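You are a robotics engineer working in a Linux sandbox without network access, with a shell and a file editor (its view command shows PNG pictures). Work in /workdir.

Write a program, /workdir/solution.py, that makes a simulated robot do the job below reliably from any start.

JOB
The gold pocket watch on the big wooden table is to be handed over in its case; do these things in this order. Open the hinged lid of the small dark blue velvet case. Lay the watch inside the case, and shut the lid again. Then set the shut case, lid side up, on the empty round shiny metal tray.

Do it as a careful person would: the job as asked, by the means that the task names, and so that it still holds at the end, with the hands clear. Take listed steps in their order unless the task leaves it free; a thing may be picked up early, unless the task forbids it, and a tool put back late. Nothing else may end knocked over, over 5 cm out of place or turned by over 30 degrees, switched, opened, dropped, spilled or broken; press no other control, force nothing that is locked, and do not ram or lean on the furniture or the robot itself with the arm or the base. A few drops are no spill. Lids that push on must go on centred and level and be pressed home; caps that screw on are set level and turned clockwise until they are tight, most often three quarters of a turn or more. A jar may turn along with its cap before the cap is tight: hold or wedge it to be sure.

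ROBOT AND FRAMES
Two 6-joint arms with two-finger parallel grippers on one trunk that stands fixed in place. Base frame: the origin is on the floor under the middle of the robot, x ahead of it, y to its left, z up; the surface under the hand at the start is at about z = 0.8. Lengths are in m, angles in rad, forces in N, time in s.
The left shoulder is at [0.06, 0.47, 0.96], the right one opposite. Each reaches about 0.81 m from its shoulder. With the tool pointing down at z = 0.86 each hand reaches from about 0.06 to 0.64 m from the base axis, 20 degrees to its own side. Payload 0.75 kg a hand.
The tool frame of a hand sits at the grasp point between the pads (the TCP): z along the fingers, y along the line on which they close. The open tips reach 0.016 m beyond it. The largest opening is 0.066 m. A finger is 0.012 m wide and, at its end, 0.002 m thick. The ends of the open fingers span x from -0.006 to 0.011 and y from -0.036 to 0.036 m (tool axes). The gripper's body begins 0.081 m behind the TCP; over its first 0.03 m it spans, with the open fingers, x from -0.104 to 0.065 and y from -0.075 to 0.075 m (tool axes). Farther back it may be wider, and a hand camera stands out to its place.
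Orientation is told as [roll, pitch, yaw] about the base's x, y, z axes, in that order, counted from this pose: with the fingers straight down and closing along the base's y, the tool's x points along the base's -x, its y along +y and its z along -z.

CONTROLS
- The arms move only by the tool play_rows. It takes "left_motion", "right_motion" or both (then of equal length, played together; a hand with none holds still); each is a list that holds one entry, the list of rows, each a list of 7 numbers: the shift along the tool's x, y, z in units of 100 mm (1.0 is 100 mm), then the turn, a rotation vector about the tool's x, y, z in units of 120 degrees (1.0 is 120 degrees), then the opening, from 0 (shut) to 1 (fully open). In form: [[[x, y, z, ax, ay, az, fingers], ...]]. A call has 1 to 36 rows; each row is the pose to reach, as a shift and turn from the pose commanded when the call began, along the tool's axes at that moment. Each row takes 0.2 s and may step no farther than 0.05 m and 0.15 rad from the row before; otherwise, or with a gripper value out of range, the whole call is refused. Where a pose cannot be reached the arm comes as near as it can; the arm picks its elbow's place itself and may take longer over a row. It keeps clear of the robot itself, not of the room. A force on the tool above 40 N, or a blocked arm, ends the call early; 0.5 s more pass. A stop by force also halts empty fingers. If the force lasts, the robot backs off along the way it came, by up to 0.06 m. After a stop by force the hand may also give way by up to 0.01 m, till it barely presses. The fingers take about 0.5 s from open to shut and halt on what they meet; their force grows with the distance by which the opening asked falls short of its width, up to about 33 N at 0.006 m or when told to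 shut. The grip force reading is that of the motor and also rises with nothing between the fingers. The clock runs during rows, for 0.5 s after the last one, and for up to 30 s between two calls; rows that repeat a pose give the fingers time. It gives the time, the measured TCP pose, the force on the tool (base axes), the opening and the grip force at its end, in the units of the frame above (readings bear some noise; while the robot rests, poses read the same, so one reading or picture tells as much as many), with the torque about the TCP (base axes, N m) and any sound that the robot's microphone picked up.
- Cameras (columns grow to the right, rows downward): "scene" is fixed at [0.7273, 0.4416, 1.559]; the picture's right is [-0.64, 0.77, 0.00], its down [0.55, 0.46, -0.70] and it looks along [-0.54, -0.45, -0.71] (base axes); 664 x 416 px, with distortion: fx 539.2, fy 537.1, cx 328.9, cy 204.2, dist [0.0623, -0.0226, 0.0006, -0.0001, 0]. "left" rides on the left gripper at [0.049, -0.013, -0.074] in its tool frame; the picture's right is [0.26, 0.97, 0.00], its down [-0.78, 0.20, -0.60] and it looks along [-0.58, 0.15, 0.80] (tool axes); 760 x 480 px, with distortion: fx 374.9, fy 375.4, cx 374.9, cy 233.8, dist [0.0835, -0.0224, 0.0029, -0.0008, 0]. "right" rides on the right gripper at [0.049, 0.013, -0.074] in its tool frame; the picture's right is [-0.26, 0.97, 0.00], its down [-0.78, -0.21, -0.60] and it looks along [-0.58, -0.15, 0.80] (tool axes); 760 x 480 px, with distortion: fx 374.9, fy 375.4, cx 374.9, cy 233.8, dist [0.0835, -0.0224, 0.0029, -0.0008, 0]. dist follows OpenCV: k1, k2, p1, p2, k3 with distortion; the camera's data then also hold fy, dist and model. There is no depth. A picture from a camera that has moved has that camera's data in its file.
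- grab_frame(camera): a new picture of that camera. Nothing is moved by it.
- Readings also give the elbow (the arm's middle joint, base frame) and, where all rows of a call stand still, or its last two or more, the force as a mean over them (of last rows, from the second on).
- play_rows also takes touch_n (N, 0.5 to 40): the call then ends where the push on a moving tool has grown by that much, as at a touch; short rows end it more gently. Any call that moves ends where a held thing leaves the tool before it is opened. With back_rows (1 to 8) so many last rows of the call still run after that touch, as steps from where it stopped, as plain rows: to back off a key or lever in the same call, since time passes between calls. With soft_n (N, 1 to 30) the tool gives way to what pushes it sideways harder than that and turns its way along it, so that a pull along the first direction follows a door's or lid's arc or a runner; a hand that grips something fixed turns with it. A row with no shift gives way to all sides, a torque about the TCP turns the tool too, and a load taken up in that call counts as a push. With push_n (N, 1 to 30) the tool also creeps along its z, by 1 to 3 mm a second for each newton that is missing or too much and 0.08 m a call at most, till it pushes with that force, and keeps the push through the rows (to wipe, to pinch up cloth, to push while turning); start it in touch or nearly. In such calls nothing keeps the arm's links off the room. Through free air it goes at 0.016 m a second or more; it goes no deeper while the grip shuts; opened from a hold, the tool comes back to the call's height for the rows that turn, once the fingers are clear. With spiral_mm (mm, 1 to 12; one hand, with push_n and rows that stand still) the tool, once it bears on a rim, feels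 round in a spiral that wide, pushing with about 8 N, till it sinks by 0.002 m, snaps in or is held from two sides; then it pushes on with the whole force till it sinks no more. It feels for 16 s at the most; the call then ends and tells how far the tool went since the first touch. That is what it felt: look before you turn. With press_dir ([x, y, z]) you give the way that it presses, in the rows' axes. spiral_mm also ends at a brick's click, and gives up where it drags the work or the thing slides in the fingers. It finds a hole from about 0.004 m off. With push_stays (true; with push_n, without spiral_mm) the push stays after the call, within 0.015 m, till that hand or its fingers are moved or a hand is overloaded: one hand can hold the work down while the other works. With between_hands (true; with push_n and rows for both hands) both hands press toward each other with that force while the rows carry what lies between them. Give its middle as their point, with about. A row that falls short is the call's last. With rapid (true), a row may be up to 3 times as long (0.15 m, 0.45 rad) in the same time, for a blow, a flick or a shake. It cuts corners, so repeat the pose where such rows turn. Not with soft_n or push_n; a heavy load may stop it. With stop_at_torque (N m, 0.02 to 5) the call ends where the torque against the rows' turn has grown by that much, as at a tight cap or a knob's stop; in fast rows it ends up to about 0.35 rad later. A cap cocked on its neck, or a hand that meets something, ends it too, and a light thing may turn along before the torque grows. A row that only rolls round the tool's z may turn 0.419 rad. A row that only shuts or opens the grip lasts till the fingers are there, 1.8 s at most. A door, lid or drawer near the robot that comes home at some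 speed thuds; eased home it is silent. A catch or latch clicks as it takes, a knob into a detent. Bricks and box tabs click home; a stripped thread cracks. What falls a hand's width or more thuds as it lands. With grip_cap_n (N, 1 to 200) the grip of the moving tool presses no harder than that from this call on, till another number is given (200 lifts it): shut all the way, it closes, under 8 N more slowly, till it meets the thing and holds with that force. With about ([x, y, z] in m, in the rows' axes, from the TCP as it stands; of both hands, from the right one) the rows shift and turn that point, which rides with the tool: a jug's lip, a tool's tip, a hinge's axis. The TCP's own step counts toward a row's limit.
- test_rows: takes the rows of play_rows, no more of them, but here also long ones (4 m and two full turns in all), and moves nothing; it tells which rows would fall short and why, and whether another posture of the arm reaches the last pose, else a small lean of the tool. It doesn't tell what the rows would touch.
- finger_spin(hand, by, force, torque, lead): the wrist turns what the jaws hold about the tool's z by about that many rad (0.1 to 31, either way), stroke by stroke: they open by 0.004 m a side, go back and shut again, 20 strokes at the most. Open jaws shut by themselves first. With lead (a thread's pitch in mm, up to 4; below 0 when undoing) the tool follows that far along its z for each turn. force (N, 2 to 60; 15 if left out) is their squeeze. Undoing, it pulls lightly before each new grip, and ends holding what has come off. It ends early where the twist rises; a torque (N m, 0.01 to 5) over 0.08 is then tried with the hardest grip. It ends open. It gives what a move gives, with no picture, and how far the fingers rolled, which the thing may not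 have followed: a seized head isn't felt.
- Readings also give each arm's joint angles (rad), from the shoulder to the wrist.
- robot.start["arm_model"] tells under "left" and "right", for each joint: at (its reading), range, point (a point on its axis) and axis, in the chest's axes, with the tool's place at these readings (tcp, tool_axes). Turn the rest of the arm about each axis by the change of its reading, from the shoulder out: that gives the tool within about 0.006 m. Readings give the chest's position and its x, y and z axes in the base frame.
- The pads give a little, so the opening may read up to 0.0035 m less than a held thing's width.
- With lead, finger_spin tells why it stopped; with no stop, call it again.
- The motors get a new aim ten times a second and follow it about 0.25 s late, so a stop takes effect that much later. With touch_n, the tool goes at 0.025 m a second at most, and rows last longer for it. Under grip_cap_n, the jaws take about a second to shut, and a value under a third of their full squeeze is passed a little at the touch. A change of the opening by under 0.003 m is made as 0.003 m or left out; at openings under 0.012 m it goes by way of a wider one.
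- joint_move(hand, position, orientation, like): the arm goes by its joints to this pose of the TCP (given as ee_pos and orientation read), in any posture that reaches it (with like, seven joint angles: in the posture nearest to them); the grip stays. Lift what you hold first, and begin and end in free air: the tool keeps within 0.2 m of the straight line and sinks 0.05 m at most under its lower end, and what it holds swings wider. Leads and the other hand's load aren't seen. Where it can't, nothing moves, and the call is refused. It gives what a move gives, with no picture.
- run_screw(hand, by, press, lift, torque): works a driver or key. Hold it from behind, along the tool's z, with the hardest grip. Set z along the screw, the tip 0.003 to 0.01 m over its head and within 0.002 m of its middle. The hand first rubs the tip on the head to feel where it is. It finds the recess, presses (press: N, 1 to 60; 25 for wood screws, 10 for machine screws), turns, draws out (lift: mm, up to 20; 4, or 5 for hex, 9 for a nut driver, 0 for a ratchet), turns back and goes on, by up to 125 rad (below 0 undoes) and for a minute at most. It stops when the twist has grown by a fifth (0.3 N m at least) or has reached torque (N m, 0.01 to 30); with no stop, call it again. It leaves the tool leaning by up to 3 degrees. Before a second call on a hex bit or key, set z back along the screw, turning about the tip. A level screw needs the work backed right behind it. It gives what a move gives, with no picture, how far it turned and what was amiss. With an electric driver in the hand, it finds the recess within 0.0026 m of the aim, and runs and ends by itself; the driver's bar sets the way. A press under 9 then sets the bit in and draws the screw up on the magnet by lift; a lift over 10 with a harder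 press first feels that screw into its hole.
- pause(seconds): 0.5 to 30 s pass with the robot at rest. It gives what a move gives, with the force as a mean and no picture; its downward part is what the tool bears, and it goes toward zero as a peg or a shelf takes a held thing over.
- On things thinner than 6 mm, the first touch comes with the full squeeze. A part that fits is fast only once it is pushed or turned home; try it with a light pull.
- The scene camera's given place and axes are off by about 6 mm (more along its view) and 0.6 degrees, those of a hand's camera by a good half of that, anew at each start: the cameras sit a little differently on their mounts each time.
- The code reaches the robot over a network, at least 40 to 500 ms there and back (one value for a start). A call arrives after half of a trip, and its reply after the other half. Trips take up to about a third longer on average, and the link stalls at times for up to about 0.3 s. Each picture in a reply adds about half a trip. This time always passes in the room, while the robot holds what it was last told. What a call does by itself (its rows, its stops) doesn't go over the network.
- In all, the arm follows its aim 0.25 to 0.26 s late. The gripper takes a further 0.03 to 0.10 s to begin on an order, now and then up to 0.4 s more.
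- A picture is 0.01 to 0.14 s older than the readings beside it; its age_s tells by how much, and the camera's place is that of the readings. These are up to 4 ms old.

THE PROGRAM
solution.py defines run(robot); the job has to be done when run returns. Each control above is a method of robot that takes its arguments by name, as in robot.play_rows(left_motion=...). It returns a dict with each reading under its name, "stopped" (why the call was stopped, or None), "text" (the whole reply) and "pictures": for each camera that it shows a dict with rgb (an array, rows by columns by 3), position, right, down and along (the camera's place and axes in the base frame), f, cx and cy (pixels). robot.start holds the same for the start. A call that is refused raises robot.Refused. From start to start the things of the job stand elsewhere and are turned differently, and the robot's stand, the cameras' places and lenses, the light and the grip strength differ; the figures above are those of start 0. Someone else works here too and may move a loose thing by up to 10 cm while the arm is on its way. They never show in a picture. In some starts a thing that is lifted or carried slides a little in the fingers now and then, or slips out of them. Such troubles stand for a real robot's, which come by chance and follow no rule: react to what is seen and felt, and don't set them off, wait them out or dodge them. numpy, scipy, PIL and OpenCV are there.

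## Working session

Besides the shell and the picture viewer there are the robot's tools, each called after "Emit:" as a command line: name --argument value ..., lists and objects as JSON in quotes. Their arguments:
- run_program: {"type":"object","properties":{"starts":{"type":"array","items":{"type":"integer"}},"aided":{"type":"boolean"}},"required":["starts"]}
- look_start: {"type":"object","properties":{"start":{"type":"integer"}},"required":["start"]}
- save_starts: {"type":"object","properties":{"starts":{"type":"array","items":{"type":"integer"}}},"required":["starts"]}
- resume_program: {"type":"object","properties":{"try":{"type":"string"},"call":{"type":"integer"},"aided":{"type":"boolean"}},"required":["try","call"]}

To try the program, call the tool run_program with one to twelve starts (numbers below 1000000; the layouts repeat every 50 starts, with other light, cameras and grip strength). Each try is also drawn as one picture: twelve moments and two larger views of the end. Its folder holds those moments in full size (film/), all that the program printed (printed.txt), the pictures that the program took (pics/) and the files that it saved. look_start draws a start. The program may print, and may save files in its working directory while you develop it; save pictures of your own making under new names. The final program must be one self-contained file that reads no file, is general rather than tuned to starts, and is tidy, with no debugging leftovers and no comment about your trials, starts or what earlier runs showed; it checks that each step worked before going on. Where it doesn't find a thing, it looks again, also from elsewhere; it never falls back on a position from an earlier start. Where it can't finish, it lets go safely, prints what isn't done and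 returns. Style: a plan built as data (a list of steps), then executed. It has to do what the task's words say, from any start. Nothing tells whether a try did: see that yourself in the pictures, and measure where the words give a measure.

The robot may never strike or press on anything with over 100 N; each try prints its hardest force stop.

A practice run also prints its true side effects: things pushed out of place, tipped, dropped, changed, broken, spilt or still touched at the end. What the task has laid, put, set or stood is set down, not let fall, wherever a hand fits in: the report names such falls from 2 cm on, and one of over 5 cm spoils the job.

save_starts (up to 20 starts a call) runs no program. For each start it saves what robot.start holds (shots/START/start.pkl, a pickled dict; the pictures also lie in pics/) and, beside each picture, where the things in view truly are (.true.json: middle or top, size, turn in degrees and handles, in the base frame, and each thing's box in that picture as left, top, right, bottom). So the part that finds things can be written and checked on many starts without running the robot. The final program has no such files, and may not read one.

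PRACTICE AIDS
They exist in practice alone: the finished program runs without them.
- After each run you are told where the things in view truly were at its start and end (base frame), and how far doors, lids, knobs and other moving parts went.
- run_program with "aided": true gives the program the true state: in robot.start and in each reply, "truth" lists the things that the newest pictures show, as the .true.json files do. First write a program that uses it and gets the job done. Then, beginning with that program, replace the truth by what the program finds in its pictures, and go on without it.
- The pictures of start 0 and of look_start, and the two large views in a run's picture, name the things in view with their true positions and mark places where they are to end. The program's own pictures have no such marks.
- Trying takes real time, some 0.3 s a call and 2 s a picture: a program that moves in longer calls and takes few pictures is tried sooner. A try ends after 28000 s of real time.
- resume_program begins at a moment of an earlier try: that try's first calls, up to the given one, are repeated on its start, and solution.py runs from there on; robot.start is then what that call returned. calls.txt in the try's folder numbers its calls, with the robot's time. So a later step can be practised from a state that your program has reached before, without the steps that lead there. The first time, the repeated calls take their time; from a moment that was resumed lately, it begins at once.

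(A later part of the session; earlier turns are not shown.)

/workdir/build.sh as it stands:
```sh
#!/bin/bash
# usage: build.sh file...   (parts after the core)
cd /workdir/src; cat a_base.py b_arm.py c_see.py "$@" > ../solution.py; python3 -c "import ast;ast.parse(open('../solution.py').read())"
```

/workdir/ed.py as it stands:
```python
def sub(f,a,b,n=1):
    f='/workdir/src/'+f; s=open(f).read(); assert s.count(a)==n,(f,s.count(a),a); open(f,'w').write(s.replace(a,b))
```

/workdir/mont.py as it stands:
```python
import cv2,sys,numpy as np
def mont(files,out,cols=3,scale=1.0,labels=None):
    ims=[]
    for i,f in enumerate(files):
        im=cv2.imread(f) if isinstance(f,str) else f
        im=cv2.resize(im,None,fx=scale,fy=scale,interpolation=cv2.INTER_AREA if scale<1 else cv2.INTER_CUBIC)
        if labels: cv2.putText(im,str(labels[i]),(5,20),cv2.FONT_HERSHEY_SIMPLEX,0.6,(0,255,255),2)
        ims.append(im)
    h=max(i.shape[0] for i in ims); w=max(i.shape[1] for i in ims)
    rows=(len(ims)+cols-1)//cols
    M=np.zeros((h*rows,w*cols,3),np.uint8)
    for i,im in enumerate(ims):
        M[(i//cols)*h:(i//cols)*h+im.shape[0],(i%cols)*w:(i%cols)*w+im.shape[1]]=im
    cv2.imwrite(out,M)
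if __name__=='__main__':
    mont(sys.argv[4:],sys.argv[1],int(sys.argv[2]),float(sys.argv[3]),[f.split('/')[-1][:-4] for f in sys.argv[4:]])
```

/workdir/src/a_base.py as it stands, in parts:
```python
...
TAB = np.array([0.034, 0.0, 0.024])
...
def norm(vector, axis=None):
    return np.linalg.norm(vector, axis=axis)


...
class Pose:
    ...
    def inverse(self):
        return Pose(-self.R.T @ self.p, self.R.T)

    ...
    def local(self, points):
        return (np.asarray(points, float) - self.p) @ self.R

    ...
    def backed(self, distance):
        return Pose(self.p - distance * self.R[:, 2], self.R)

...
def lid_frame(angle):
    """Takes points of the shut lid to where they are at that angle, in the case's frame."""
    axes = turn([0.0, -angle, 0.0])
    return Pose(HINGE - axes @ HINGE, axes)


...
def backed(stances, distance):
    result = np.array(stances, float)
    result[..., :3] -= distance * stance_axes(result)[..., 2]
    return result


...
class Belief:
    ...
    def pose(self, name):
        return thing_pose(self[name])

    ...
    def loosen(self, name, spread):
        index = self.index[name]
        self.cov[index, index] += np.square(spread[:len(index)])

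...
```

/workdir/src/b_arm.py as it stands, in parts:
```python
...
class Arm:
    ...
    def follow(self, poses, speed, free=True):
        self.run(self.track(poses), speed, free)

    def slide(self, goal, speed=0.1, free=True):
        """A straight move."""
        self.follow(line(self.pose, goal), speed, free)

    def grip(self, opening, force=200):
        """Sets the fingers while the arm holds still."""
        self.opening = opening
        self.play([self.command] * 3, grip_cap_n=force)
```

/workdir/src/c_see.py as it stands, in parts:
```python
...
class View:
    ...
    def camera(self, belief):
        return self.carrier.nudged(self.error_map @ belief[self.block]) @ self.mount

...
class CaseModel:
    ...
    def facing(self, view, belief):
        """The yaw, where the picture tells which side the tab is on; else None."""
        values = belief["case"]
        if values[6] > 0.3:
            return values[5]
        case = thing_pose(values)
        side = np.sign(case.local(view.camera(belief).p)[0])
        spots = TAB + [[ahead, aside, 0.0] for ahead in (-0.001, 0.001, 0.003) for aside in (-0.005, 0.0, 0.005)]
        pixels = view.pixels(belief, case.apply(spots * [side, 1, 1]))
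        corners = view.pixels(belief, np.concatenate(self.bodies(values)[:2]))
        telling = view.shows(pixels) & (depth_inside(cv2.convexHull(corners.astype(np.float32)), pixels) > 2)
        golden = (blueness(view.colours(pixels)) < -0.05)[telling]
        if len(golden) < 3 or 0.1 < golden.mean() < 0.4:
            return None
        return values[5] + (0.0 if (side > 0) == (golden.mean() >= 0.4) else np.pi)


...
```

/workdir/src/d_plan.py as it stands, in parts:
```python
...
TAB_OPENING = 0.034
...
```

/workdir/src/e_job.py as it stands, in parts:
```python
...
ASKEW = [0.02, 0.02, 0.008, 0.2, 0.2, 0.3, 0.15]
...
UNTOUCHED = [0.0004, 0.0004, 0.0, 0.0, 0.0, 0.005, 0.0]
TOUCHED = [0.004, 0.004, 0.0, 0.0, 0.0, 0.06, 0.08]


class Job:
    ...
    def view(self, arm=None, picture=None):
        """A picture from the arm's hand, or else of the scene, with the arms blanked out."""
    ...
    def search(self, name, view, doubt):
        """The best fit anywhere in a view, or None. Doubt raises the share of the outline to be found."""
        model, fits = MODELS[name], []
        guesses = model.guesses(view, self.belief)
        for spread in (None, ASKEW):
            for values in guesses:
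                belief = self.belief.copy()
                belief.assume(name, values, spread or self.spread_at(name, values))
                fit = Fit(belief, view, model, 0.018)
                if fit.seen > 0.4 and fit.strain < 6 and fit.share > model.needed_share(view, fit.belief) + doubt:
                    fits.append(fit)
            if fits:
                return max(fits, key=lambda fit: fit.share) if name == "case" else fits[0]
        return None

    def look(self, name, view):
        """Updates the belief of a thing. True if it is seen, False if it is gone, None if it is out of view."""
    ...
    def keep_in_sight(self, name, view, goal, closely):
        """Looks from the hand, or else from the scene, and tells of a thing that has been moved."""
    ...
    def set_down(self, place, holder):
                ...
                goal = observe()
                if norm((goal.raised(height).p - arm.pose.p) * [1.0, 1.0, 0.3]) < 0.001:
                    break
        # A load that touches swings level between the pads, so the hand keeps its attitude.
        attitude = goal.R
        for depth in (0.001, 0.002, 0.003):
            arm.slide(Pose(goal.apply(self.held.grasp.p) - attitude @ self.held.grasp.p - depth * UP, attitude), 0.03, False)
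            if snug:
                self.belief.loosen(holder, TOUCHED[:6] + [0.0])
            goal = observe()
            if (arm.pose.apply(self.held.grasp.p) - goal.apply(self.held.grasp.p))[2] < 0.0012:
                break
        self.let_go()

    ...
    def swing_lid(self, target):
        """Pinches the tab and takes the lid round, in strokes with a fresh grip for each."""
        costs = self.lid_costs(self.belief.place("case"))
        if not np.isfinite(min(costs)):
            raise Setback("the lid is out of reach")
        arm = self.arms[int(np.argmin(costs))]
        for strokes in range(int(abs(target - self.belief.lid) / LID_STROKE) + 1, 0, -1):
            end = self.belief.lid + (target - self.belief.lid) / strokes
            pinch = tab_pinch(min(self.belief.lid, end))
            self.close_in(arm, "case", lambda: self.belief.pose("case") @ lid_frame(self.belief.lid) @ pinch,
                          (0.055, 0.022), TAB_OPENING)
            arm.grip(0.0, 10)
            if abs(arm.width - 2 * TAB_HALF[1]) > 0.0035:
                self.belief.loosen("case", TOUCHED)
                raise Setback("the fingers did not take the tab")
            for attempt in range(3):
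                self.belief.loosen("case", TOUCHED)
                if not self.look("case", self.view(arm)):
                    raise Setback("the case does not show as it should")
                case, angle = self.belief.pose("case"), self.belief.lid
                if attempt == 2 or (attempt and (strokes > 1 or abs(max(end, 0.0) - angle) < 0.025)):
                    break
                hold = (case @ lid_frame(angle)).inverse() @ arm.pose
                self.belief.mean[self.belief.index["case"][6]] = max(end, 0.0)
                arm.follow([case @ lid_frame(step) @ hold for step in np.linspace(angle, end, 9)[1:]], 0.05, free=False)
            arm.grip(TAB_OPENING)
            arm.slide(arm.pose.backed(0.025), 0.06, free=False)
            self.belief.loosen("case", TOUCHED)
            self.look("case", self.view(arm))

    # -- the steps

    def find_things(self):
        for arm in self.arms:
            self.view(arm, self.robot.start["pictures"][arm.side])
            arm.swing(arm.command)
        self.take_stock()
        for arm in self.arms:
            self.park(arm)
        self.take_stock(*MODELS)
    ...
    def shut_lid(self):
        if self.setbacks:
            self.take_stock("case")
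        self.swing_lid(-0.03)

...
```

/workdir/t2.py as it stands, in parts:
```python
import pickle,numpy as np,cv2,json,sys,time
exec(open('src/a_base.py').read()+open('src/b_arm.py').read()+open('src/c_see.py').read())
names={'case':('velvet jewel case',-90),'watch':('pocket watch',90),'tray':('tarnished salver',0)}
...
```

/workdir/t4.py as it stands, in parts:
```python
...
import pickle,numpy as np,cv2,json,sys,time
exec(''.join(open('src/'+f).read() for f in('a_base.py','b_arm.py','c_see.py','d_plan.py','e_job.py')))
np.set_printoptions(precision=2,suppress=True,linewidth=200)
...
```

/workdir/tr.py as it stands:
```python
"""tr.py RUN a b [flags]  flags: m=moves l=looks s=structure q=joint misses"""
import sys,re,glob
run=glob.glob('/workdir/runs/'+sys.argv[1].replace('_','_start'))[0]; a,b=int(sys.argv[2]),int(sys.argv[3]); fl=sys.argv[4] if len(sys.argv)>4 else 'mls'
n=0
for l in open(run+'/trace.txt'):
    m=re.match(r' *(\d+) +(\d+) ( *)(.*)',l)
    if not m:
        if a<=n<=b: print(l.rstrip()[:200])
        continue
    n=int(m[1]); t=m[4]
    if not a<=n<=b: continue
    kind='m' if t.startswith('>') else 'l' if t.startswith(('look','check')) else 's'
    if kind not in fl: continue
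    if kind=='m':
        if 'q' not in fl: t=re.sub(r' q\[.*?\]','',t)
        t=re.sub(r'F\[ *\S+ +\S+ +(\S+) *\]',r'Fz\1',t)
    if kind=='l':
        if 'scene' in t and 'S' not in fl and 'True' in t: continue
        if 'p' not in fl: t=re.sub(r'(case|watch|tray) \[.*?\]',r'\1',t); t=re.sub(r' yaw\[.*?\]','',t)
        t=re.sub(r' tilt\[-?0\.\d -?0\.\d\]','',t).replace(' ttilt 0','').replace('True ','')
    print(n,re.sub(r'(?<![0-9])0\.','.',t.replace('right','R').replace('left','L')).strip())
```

Emit:
run_program --starts '[0,2,3,4]' --aided true

```text
start 0: the program ran to its end; ended at 206 s after 141 calls; force stops 0; side effects: none; picture: runs/011_start0/film.png
truly, at the start (base frame, m): jewel case lid middle [0.387, -0.225, 0.829], turned to -0.0 degrees (shut 0.0, open 100.0); pocket watch middle [0.274, 0.072, 0.806], turned -106.0 degrees; jewel case inside top [0.387, -0.225, 0.806], turned 86.0 degrees; velvet jewel case middle [0.387, -0.225, 0.811], turned 86.0 degrees; tarnished salver middle [0.353, 0.26, 0.808], turned -49.0 degrees; walnut middle [0.594, 0.041, 0.82], turned -45.0 degrees; walnut middle [0.594, -0.001, 0.82], turned 50.0 degrees; napkin ring middle [0.32, -0.35, 0.813], turned 90.0 degrees; juice glass middle [0.6, 0.18, 0.843], turned 90.0 degrees; walnut middle [0.63, 0.062, 0.82], turned -78.0 degrees; walnut middle [0.63, -0.022, 0.82], turned 102.0 degrees; nut dish middle [0.63, 0.02, 0.81], turned 90.0 degrees; walnut middle [0.666, 0.041, 0.82], turned -130.0 degrees; leather coaster middle [0.575, -0.16, 0.803], turned 90.0 degrees; walnut middle [0.666, -0.001, 0.82], turned 135.0 degrees; leather coaster middle [0.575, -0.26, 0.803], turned 90.0 degrees
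truly, at the end (base frame, m): jewel case lid middle [0.35, 0.26, 0.833], turned to -0.0 degrees (shut 0.0, open 100.0); jewel case inside top [0.35, 0.26, 0.81], turned -164.0 degrees; velvet jewel case middle [0.35, 0.26, 0.815], turned -164.0 degrees; tarnished salver middle [0.353, 0.26, 0.808], turned -49.0 degrees; napkin ring middle [0.32, -0.35, 0.813], turned 90.0 degrees; lighter trigger middle [0.565, -0.542, 0.823], slid to -0.0 (shut 0.0, open 0.005); candle lighter middle [0.565, -0.57, 0.81], turned -90.0 degrees; leather coaster middle [0.575, -0.36, 0.803], turned 90.0 degrees; orange half middle [0.596, 0.38, 0.826], turned 90.0 degrees; leather coaster middle [0.575, -0.26, 0.803], turned 90.0 degrees; side plate middle [0.63, 0.36, 0.81], turned 90.0 degrees; orange half middle [0.63, 0.32, 0.826], turned 90.0 degrees
truly, parts that move: jewel case lid turns from 0 (shut) to 100 (open) degrees: -0 at the start, -0 to 96.6 on the way, -0 at the end; lighter trigger slides from 0 (shut) to 5 (open) mm: -0 at the start, -0 to -0 on the way, -0 at the end
open the lid: the case is not as it was
Done: the watch is in its shut case on the tray.
calls 141 t 206 real 590 near (0.048, 'leather coaster')

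start 2: the program ran to its end; ended at 322 s after 230 calls; force stops 0; side effects: none; picture: runs/011_start2/film.png
truly, at the start (base frame, m): jewel case lid middle [0.498, -0.159, 0.829], turned to -0.0 degrees (shut 0.0, open 100.0); pocket watch middle [0.385, -0.122, 0.806], turned 118.0 degrees; jewel case inside top [0.498, -0.159, 0.806], turned 119.0 degrees; velvet jewel case middle [0.498, -0.159, 0.811], turned 119.0 degrees; tarnished salver middle [0.358, 0.175, 0.808], turned -73.0 degrees; napkin ring middle [0.37, -0.4, 0.813], turned 90.0 degrees; leather coaster middle [0.625, -0.31, 0.803], turned 90.0 degrees; leather coaster middle [0.625, -0.41, 0.803], turned 90.0 degrees; leather coaster middle [0.625, -0.21, 0.803], turned 90.0 degrees; juice glass middle [0.65, 0.13, 0.843], turned 90.0 degrees; candle lighter middle [0.615, -0.62, 0.81], turned -90.0 degrees; walnut middle [0.644, -0.009, 0.82], turned -45.0 degrees; walnut middle [0.644, -0.051, 0.82], turned 50.0 degrees; walnut middle [0.68, 0.012, 0.82], turned -78.0 degrees; nut dish middle [0.68, -0.03, 0.81], turned 90.0 degrees; walnut middle [0.68, -0.072, 0.82], turned 102.0 degrees
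truly, at the end (base frame, m): jewel case lid middle [0.499, -0.196, 0.829], turned to -0.0 degrees (shut 0.0, open 100.0); pocket watch middle [0.501, -0.196, 0.812], turned 31.0 degrees; jewel case inside top [0.499, -0.196, 0.806], turned 150.0 degrees; velvet jewel case middle [0.499, -0.196, 0.811], turned 150.0 degrees; tarnished salver middle [0.358, 0.175, 0.808], turned -73.0 degrees; napkin ring middle [0.37, -0.4, 0.813], turned 90.0 degrees; lighter trigger middle [0.615, -0.592, 0.823], slid to -0.0 (shut 0.0, open 0.005); candle lighter middle [0.615, -0.62, 0.81], turned -90.0 degrees; leather coaster middle [0.625, -0.41, 0.803], turned 90.0 degrees
truly, parts that move: jewel case lid turns from 0 (shut) to 100 (open) degrees: -0 at the start, -0 to 98.8 on the way, -0 at the end; lighter trigger slides from 0 (shut) to 5 (open) mm: -0 at the start, -0 to -0 on the way, -0 at the end
set the case on the tray: the case is not as it was
set the case on the tray: the case is not as it was
set the case on the tray: the case is not as it was
set the case on the tray: the case is not as it was
set the case on the tray: the case is not as it was
set the case on the tray: the case is not as it was
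set the case on the tray: the case is not as it was
set the case on the tray: the case is not as it was
Not done: set the case on the tray; take the hands away
calls 230 t 322 real 885 near (0.034, 'leather coaster')

start 3: the program ran to its end; ended at 214 s after 142 calls; force stops 0; side effects: none; picture: runs/011_start3/film.png
truly, at the start (base frame, m): jewel case lid middle [0.406, -0.234, 0.829], turned to -0.0 degrees (shut 0.0, open 100.0); pocket watch middle [0.25, -0.047, 0.806], turned 9.0 degrees; jewel case inside top [0.406, -0.234, 0.806], turned 7.0 degrees; velvet jewel case middle [0.406, -0.234, 0.811], turned 7.0 degrees; tarnished salver middle [0.429, 0.045, 0.808], turned -97.0 degrees; napkin ring middle [0.32, -0.4, 0.813], turned 90.0 degrees; walnut middle [0.594, -0.009, 0.82], turned -45.0 degrees; walnut middle [0.594, -0.05, 0.82], turned 50.0 degrees; juice glass middle [0.6, 0.13, 0.843], turned 90.0 degrees; walnut middle [0.63, 0.012, 0.82], turned -78.0 degrees; walnut middle [0.63, -0.071, 0.82], turned 102.0 degrees; nut dish middle [0.63, -0.03, 0.81], turned 90.0 degrees; leather coaster middle [0.575, -0.21, 0.803], turned 90.0 degrees; leather coaster middle [0.575, -0.31, 0.803], turned 90.0 degrees; walnut middle [0.666, -0.009, 0.82], turned -130.0 degrees; walnut middle [0.666, -0.05, 0.82], turned 135.0 degrees
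truly, at the end (base frame, m): jewel case lid middle [0.43, 0.046, 0.833], turned to -0.0 degrees (shut 0.0, open 100.0); pocket watch middle [0.429, 0.045, 0.816], turned -15.0 degrees; jewel case inside top [0.43, 0.046, 0.81], turned 46.0 degrees; velvet jewel case middle [0.43, 0.046, 0.815], turned 46.0 degrees; tarnished salver middle [0.429, 0.045, 0.808], turned -97.0 degrees; napkin ring middle [0.32, -0.4, 0.813], turned 90.0 degrees; lighter trigger middle [0.565, -0.592, 0.823], slid to -0.0 (shut 0.0, open 0.005); candle lighter middle [0.565, -0.62, 0.81], turned -90.0 degrees; leather coaster middle [0.575, -0.41, 0.803], turned 90.0 degrees; orange half middle [0.595, 0.33, 0.826], turned 90.0 degrees; leather coaster middle [0.575, -0.31, 0.803], turned 90.0 degrees
truly, parts that move: jewel case lid turns from 0 (shut) to 100 (open) degrees: -0 at the start, -0 to 96.3 on the way, -0 at the end; lighter trigger slides from 0 (shut) to 5 (open) mm: -0 at the start, -0 to -0 on the way, -0 at the end
Done: the watch is in its shut case on the tray.
calls 142 t 213 real 609 near (0.049, 'napkin ring')

start 4: the program ran to its end; ended at 263 s after 182 calls; force stops 0; side effects: none; picture: runs/011_start4/film.png
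truly, at the start (base frame, m): jewel case lid middle [0.431, -0.229, 0.829], turned to -0.0 degrees (shut 0.0, open 100.0); pocket watch middle [0.31, -0.044, 0.806], turned -58.0 degrees; jewel case inside top [0.431, -0.229, 0.806], turned 114.0 degrees; velvet jewel case middle [0.431, -0.229, 0.811], turned 114.0 degrees; tarnished salver middle [0.37, 0.25, 0.808], turned 39.0 degrees; napkin ring middle [0.37, -0.4, 0.813], turned 90.0 degrees; leather coaster middle [0.625, -0.41, 0.803], turned 90.0 degrees; leather coaster middle [0.625, -0.31, 0.803], turned 90.0 degrees; leather coaster middle [0.625, -0.21, 0.803], turned 90.0 degrees; candle lighter middle [0.615, -0.62, 0.81], turned -90.0 degrees; walnut middle [0.644, -0.009, 0.82], turned -45.0 degrees; walnut middle [0.644, -0.051, 0.82], turned 50.0 degrees; juice glass middle [0.65, 0.13, 0.843], turned 90.0 degrees; walnut middle [0.68, 0.012, 0.82], turned -78.0 degrees; nut dish middle [0.68, -0.03, 0.81], turned 90.0 degrees; walnut middle [0.68, -0.072, 0.82], turned 102.0 degrees
truly, at the end (base frame, m): jewel case lid middle [0.372, 0.251, 0.833], turned to -0.0 degrees (shut 0.0, open 100.0); jewel case inside top [0.372, 0.251, 0.81], turned 90.0 degrees; velvet jewel case middle [0.372, 0.251, 0.815], turned 90.0 degrees; tarnished salver middle [0.37, 0.25, 0.808], turned 39.0 degrees; napkin ring middle [0.37, -0.4, 0.813], turned 90.0 degrees; lighter trigger middle [0.615, -0.592, 0.823], slid to -0.0 (shut 0.0, open 0.005); candle lighter middle [0.615, -0.62, 0.81], turned -90.0 degrees; leather coaster middle [0.625, -0.41, 0.803], turned 90.0 degrees
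truly, parts that move: jewel case lid turns from 0 (shut) to 100 (open) degrees: -0 at the start, -0 to 97.8 on the way, -0 at the end; lighter trigger slides from 0 (shut) to 5 (open) mm: -0 at the start, -0 to -0 on the way, -0 at the end
Done: the watch is in its shut case on the tray.
calls 182 t 263 real 701 near (0.042, 'leather coaster')
```

```bash
cd /workdir && grep -n '##\|!!' runs/011_start*/trace.txt | cut -c6-120 | grep -v 'Done\|calls' | head -20; python3 tr.py 011_0 7 22 lsSp | cut -c1-170; echo; grep -B14 -m2 '## set' runs/011_start2/trace.txt | cut -c1-180 | grep -v 'tray\|>' 
```

```text
011_start0/trace.txt:22:## open the lid: the case is not as it was
011_start0/trace.txt:140:  !! 104 None ['heard: thud']
011_start2/trace.txt:160:  !! 119 None ['heard: thud']
011_start2/trace.txt:214:## set the case on the tray: the case is not as it was
011_start2/trace.txt:232:## set the case on the tray: the case is not as it was
011_start2/trace.txt:250:## set the case on the tray: the case is not as it was
011_start2/trace.txt:268:## set the case on the tray: the case is not as it was
011_start2/trace.txt:286:## set the case on the tray: the case is not as it was
011_start2/trace.txt:304:## set the case on the tray: the case is not as it was
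011_start2/trace.txt:322:## set the case on the tray: the case is not as it was
011_start2/trace.txt:342:## set the case on the tray: the case is not as it was
011_start2/trace.txt:347:## Not done: set the case on the tray; take the hands away
011_start3/trace.txt:147:  !! 108 None ['heard: thud']
011_start4/trace.txt:160:  !! 119 None ['heard: thud']
7 look scene 1.00/1.00/.1 case [382.5 -228.0 800.0] yaw[-3.7] lid[-.0] ERR[-4.5 -3.0 .0] [.3] tlid -.0
7 look scene .92/1.00/.1 watch [268.9 70.4 800.0] yaw[-17.8] ERR[-5.1 -1.6 .0] [-1.8]
7 look scene .92/.87/.1 tray [349.0 260.3 800.0] yaw[.3] ERR[-4.0 .3 .0]
7 find_tab
7 swing_lid
7 close_in R case
7 hover R
10 look R 1.00/1.00/1.6 case [382.6 -223.2 800.0] yaw[-4.0] lid[-.0] ERR[-4.4 1.8 -.0] [.0] tlid -.0
12 look R 1.00/.75/.6 case [382.8 -223.1 800.0] yaw[-3.9] lid[.0] ERR[-4.2 1.9 -.0] [.1] tlid -.0
14 look R .00/.68/.0 .00/.69/.0 .12/.45/.5 .12/.49/1.0 .11/.30/.5 case [399.1 -129.8 811.3] tilt[4.3 -33.1] yaw[40.2] lid[-.0] ERR[22.1 .4 9.4] [44.2] tlid -.0
## open the lid: the case is not as it was
14 recover
16 look scene .05/1.00/.2 .05/1.00/.9 1.00/1.00/.3 .92/1.00/.6 1.00/1.00/1.1 case [365.8 -127.9 800.0] yaw[-4.6] lid[-.0] ERR[-5.2 3.1 .0] [-.6] tlid -.0
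16 look scene .92/1.00/.1 watch [268.7 75.2 800.0] yaw[-18.2] ERR[-5.3 3.2 .0] [-2.2]
16 look scene .92/.87/.1 tray [348.7 264.7 800.0] yaw[.1] ERR[-4.3 4.7 .0]
16 find_tab
16 swing_lid
16 close_in R case
16 hover R
18 look R 1.00/.88/.5 case [366.0 -128.4 800.0] yaw[-4.4] lid[.0] ERR[-5.0 2.6 -.0] [-.4] tlid -.0
20 look R 1.00/.75/.6 case [366.2 -128.3 800.0] yaw[-4.3] lid[.0] ERR[-4.8 2.7 -.0] [-.3] tlid -.0
22 look R 1.00/.69/.3 case [366.1 -128.3 800.0] yaw[-4.3] lid[.0] ERR[-4.9 2.7 -.0] [-.3] tlid -.0

147   205   look right True 1.00/0.53/0.3 case [498.7 -200.3 800.0] tilt[0.0 0.0] yaw[59.8] lid[-0.0] ERR[-0.3 -4.3 -0.0] [-0.2] ttilt 0 tlid -0.0
148   208 move case cost 2.0 right grip[0.0 17.0 7.9][90.0 36.0] to[357.7 170.5 804.0][150.0] final True (0.0s)
148   208 pick case right 
148   208  close_in right case   
148   208   hover right 
150   210   look right True 0.96/0.89/0.9 case [499.2 -200.2 800.0] tilt[0.0 0.0] yaw[59.8] lid[-0.0] ERR[0.2 -4.2 -0.0] [-0.2] ttilt 0 tlid -0.0
152   213   look right True 0.97/0.97/0.5 case [499.2 -200.2 800.0] tilt[0.0 0.0] yaw[59.8] lid[0.0] ERR[0.2 -4.2 -0.0] [-0.2] ttilt 0 tlid -0.0
154   215   look right True 0.96/1.00/0.2 case [499.2 -200.2 800.0] tilt[0.0 0.0] yaw[59.8] lid[0.0] ERR[0.2 -4.2 -0.0] [-0.2] ttilt 0 tlid -0.0
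156   218   look right True 0.86/0.79/0.9 case [499.2 -199.9 800.0] tilt[0.0 0.0] yaw[-120.1] lid[-0.0] ERR[0.2 -3.9 -0.0] [179.9] ttilt 0 tlid -0.0
--
158   221 find_tab 
158   221 move case cost 2.2 right grip[0.0 17.0 7.9][90.0 36.0] to[357.7 170.5 804.0][150.0] final True (0.0s)
158   221 pick case right 
158   221  close_in right case   
158   221   hover right 
160   224   look right True 0.99/0.94/0.6 case [499.1 -199.8 800.0] tilt[0.0 0.0] yaw[59.8] lid[-0.0] ERR[0.1 -3.8 0.0] [-0.2] ttilt 0 tlid -0.0
162   226   look right True 0.96/0.95/0.4 case [499.0 -199.8 800.0] tilt[0.0 0.0] yaw[59.8] lid[-0.0] ERR[0.0 -3.8 0.0] [-0.2] ttilt 0 tlid -0.0
164   229   look right True 0.92/1.00/0.5 case [499.1 -199.7 800.0] tilt[0.0 0.0] yaw[59.8] lid[-0.0] ERR[0.1 -3.7 0.0] [-0.2] ttilt 0 tlid -0.0
166   232   look right True 0.90/0.78/0.6 case [499.0 -199.7 800.0] tilt[0.0 0.0] yaw[-120.1] lid[-0.0] ERR[0.0 -3.7 0.0] [179.9] ttilt 0 tlid -0.0
```

```bash
cd /workdir/runs; python3 ../mont.py ../v/a.png 3 0.7 011_start2/d154_right_case.jpg 011_start2/d156_right_case.jpg 011_start0/d014_right_case.jpg
```

```text
(no output)
```

View /workdir/v/a.png

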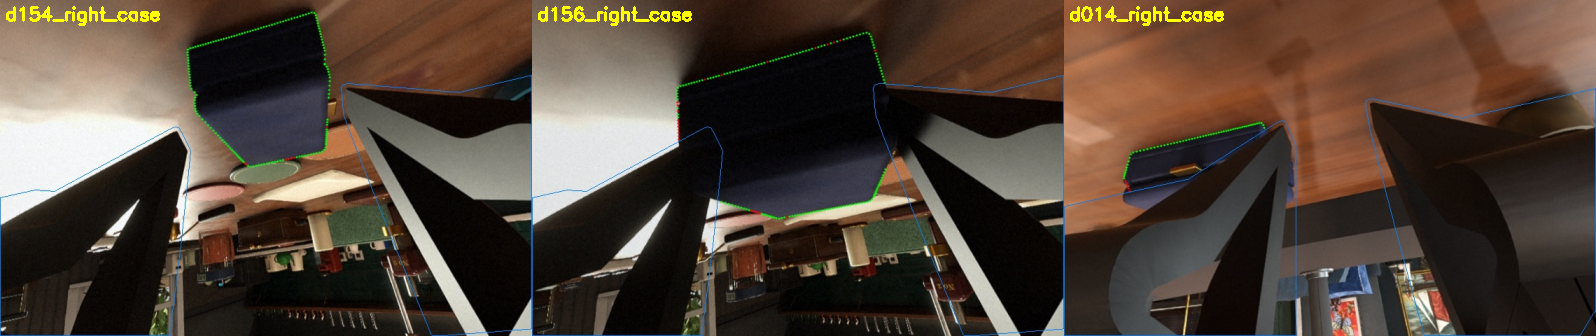

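```bash
cd /workdir && python3 - <<'EOF'
from ed import sub
sub('c_see.py','''        side = np.sign(case.local(view.camera(belief).p)[0])
''','''        eye = case.local(view.camera(belief).p)
        if abs(eye[0]) < TAB[0] + 0.15 * norm(eye):
            return None
        side = np.sign(eye[0])
''')
sub('e_job.py','''        for spread in (None, ASKEW):''','''        for spread, least_seen in ((None, 0.4), (ASKEW, 0.7)):''')
sub('e_job.py','if fit.seen > 0.4 and fit.strain < 6','if fit.seen > least_seen and fit.strain < 6')
EOF
for s in 0 2 3 4; do grep -B4 -A1 thud runs/011_start$s/trace.txt | cut -c1-175 | grep -v grip; done
```

```text
100   145  > right [401.2 -130.0 819.6][-4.2 29.8] miss[0.5 1.0 3.1] q[2.1 -1.3 -9.4 -2.6 8.1 1.8] F[-18.6 -14.    4.3]
101   145  look right True 0.95/0.50/1.8 case [365.0 -127.3 799.9] tilt[0.0 -0.1] yaw[-4.3] lid[6.9] ERR[-4.0 1.7 -2.1] [-0.3] ttilt 2 tlid 1.2
102   147  > right [403.4 -129.9 818.1][-4.4 37.6] miss[3.2 0.0 8.7] q[-3.3 -12.1 -10.2 -0.2 9.4 3.0] F[-18.7 -14.6   9.2]
103   147  look right True 0.78/0.55/0.6 case [365.9 -127.4 799.9] tilt[0.0 -0.1] yaw[-4.2] lid[-0.2] ERR[-5.1 1.6 -5.1] [-0.2] ttilt 9 tlid 1.1
  !! 104 None ['heard: thud']
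115   161   > right [494.4 -187.7 870.2][120.7 -17.2] miss[-0.6 1.9 1.9] q[3.2 -2.3 -2.1 1.9 1.4 -5.2] F[3.4 1.5 6.6]
116   161   look right True 1.00/0.51/0.3 case [503.7 -204.6 799.9] tilt[0.1 -0.0] yaw[120.3] lid[44.9] ERR[0.7 -4.7 -0.1] [0.3] ttilt 0 tlid 45.3
118   164  look right True 1.00/0.42/0.7 case [504.0 -204.5 799.9] tilt[0.1 -0.0] yaw[120.1] lid[43.4] ERR[0.0 -4.5 -0.1] [0.1] ttilt 0 tlid 45.1
  !! 119 None ['heard: thud']
119   168  > right [485.1 -172.1 821.4][120.3 27.3] miss[0.5 -1.5 1.2] q[-4.3 -6.6 6.5 4.3 -4.3 1.6] F[-15.1 -14.7   2.6]
105   158  look right True 1.00/0.41/0.9 case [356.0 -233.5 800.0] tilt[-0.0 0.0] yaw[-79.1] lid[41.2] ERR[-1.0 -3.5 0.0] [-0.1] ttilt 0 tlid 42.8
106   162  > right [363.2 -267.5 819.8][-78.9 27.8] miss[0.6 1.8 1.7] q[9.0 -4.4 -4.9 -13.5 -1.9 12.0] F[-0.8  2.5  9.2]
107   162  look right True 1.00/0.49/0.4 case [356.5 -232.4 800.0] tilt[-0.0 0.0] yaw[-78.5] lid[-0.4] ERR[-0.5 -3.4 0.0] [-0.5] ttilt 0 tlid 1.1
  !! 108 None ['heard: thud']
115   166   > right [450.3 -242.2 868.6][-22.8 -15.0] miss[0.3 1.8 2.1] q[3.8 -4.5 0.5 -4.1 -4.3 4.3] F[ 7.3  5.9 -6.8]
116   166   look right True 1.00/0.52/0.3 case [432.1 -236.5 800.0] tilt[0.0 -0.0] yaw[-23.0] lid[42.6] ERR[6.1 -7.5 -0.0] [-0.0] ttilt 0 tlid 43.3
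118   168  look right True 0.97/0.46/0.6 case [432.8 -234.3 800.0] tilt[0.0 -0.0] yaw[-22.6] lid[42.9] ERR[5.8 -7.3 -0.0] [-0.6] ttilt 0 tlid 43.1
  !! 119 None ['heard: thud']
119   172  > right [467.0 -249.2 822.4][-22.8 29.5] miss[-0.3 0.3 2.0] q[1.5 -1.3 -4.4 -1.6 8.2 -1.1] F[-21.9  -8.8   6.3]
```

```bash
cd /workdir && python3 - <<'EOF'
from ed import sub
s=open('src/e_job.py').read()
a=s.index('            for attempt in range(3):'); b=s.index('    # -- the steps\n')
s=s[:a]+'''            self.belief.loosen("case", NUDGED)
            self.look("case", self.view(arm))
            case, angle = self.belief.pose("case"), self.belief.lid
            hold = (case @ lid_frame(angle)).inverse() @ arm.pose
            self.belief.mean[self.belief.index["case"][6]] = end
            arm.follow([case @ lid_frame(step) @ hold for step in np.linspace(angle, end, 9)[1:]], 0.05, free=False)
            arm.grip(TAB_OPENING)
            arm.slide(arm.pose.backed(0.025), 0.06, free=False)
            self.belief.loosen("case", TOUCHED)
            self.keep_in_sight("case", self.view(arm), lambda: self.belief.pose("case"), True)

'''+s[b:]
open('src/e_job.py','w').write(s)
sub('e_job.py','self.swing_lid(-0.03)','self.swing_lid(0.0)')
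sub('e_job.py','TOUCHED = [0.004, 0.004, 0.0, 0.0, 0.0, 0.06, 0.08]\n','NUDGED = [0.003, 0.003, 0.0, 0.0, 0.0, 0.04, 0.005]\nTOUCHED = [0.004, 0.004, 0.0, 0.0, 0.0, 0.06, 0.08]\n')
sub('e_job.py','self.belief.loosen(holder, TOUCHED[:6] + [0.0])','self.belief.loosen(holder, NUDGED)')
EOF
./build.sh d_plan.py e_job.py z_dev.py
```

```text
(no output)
```

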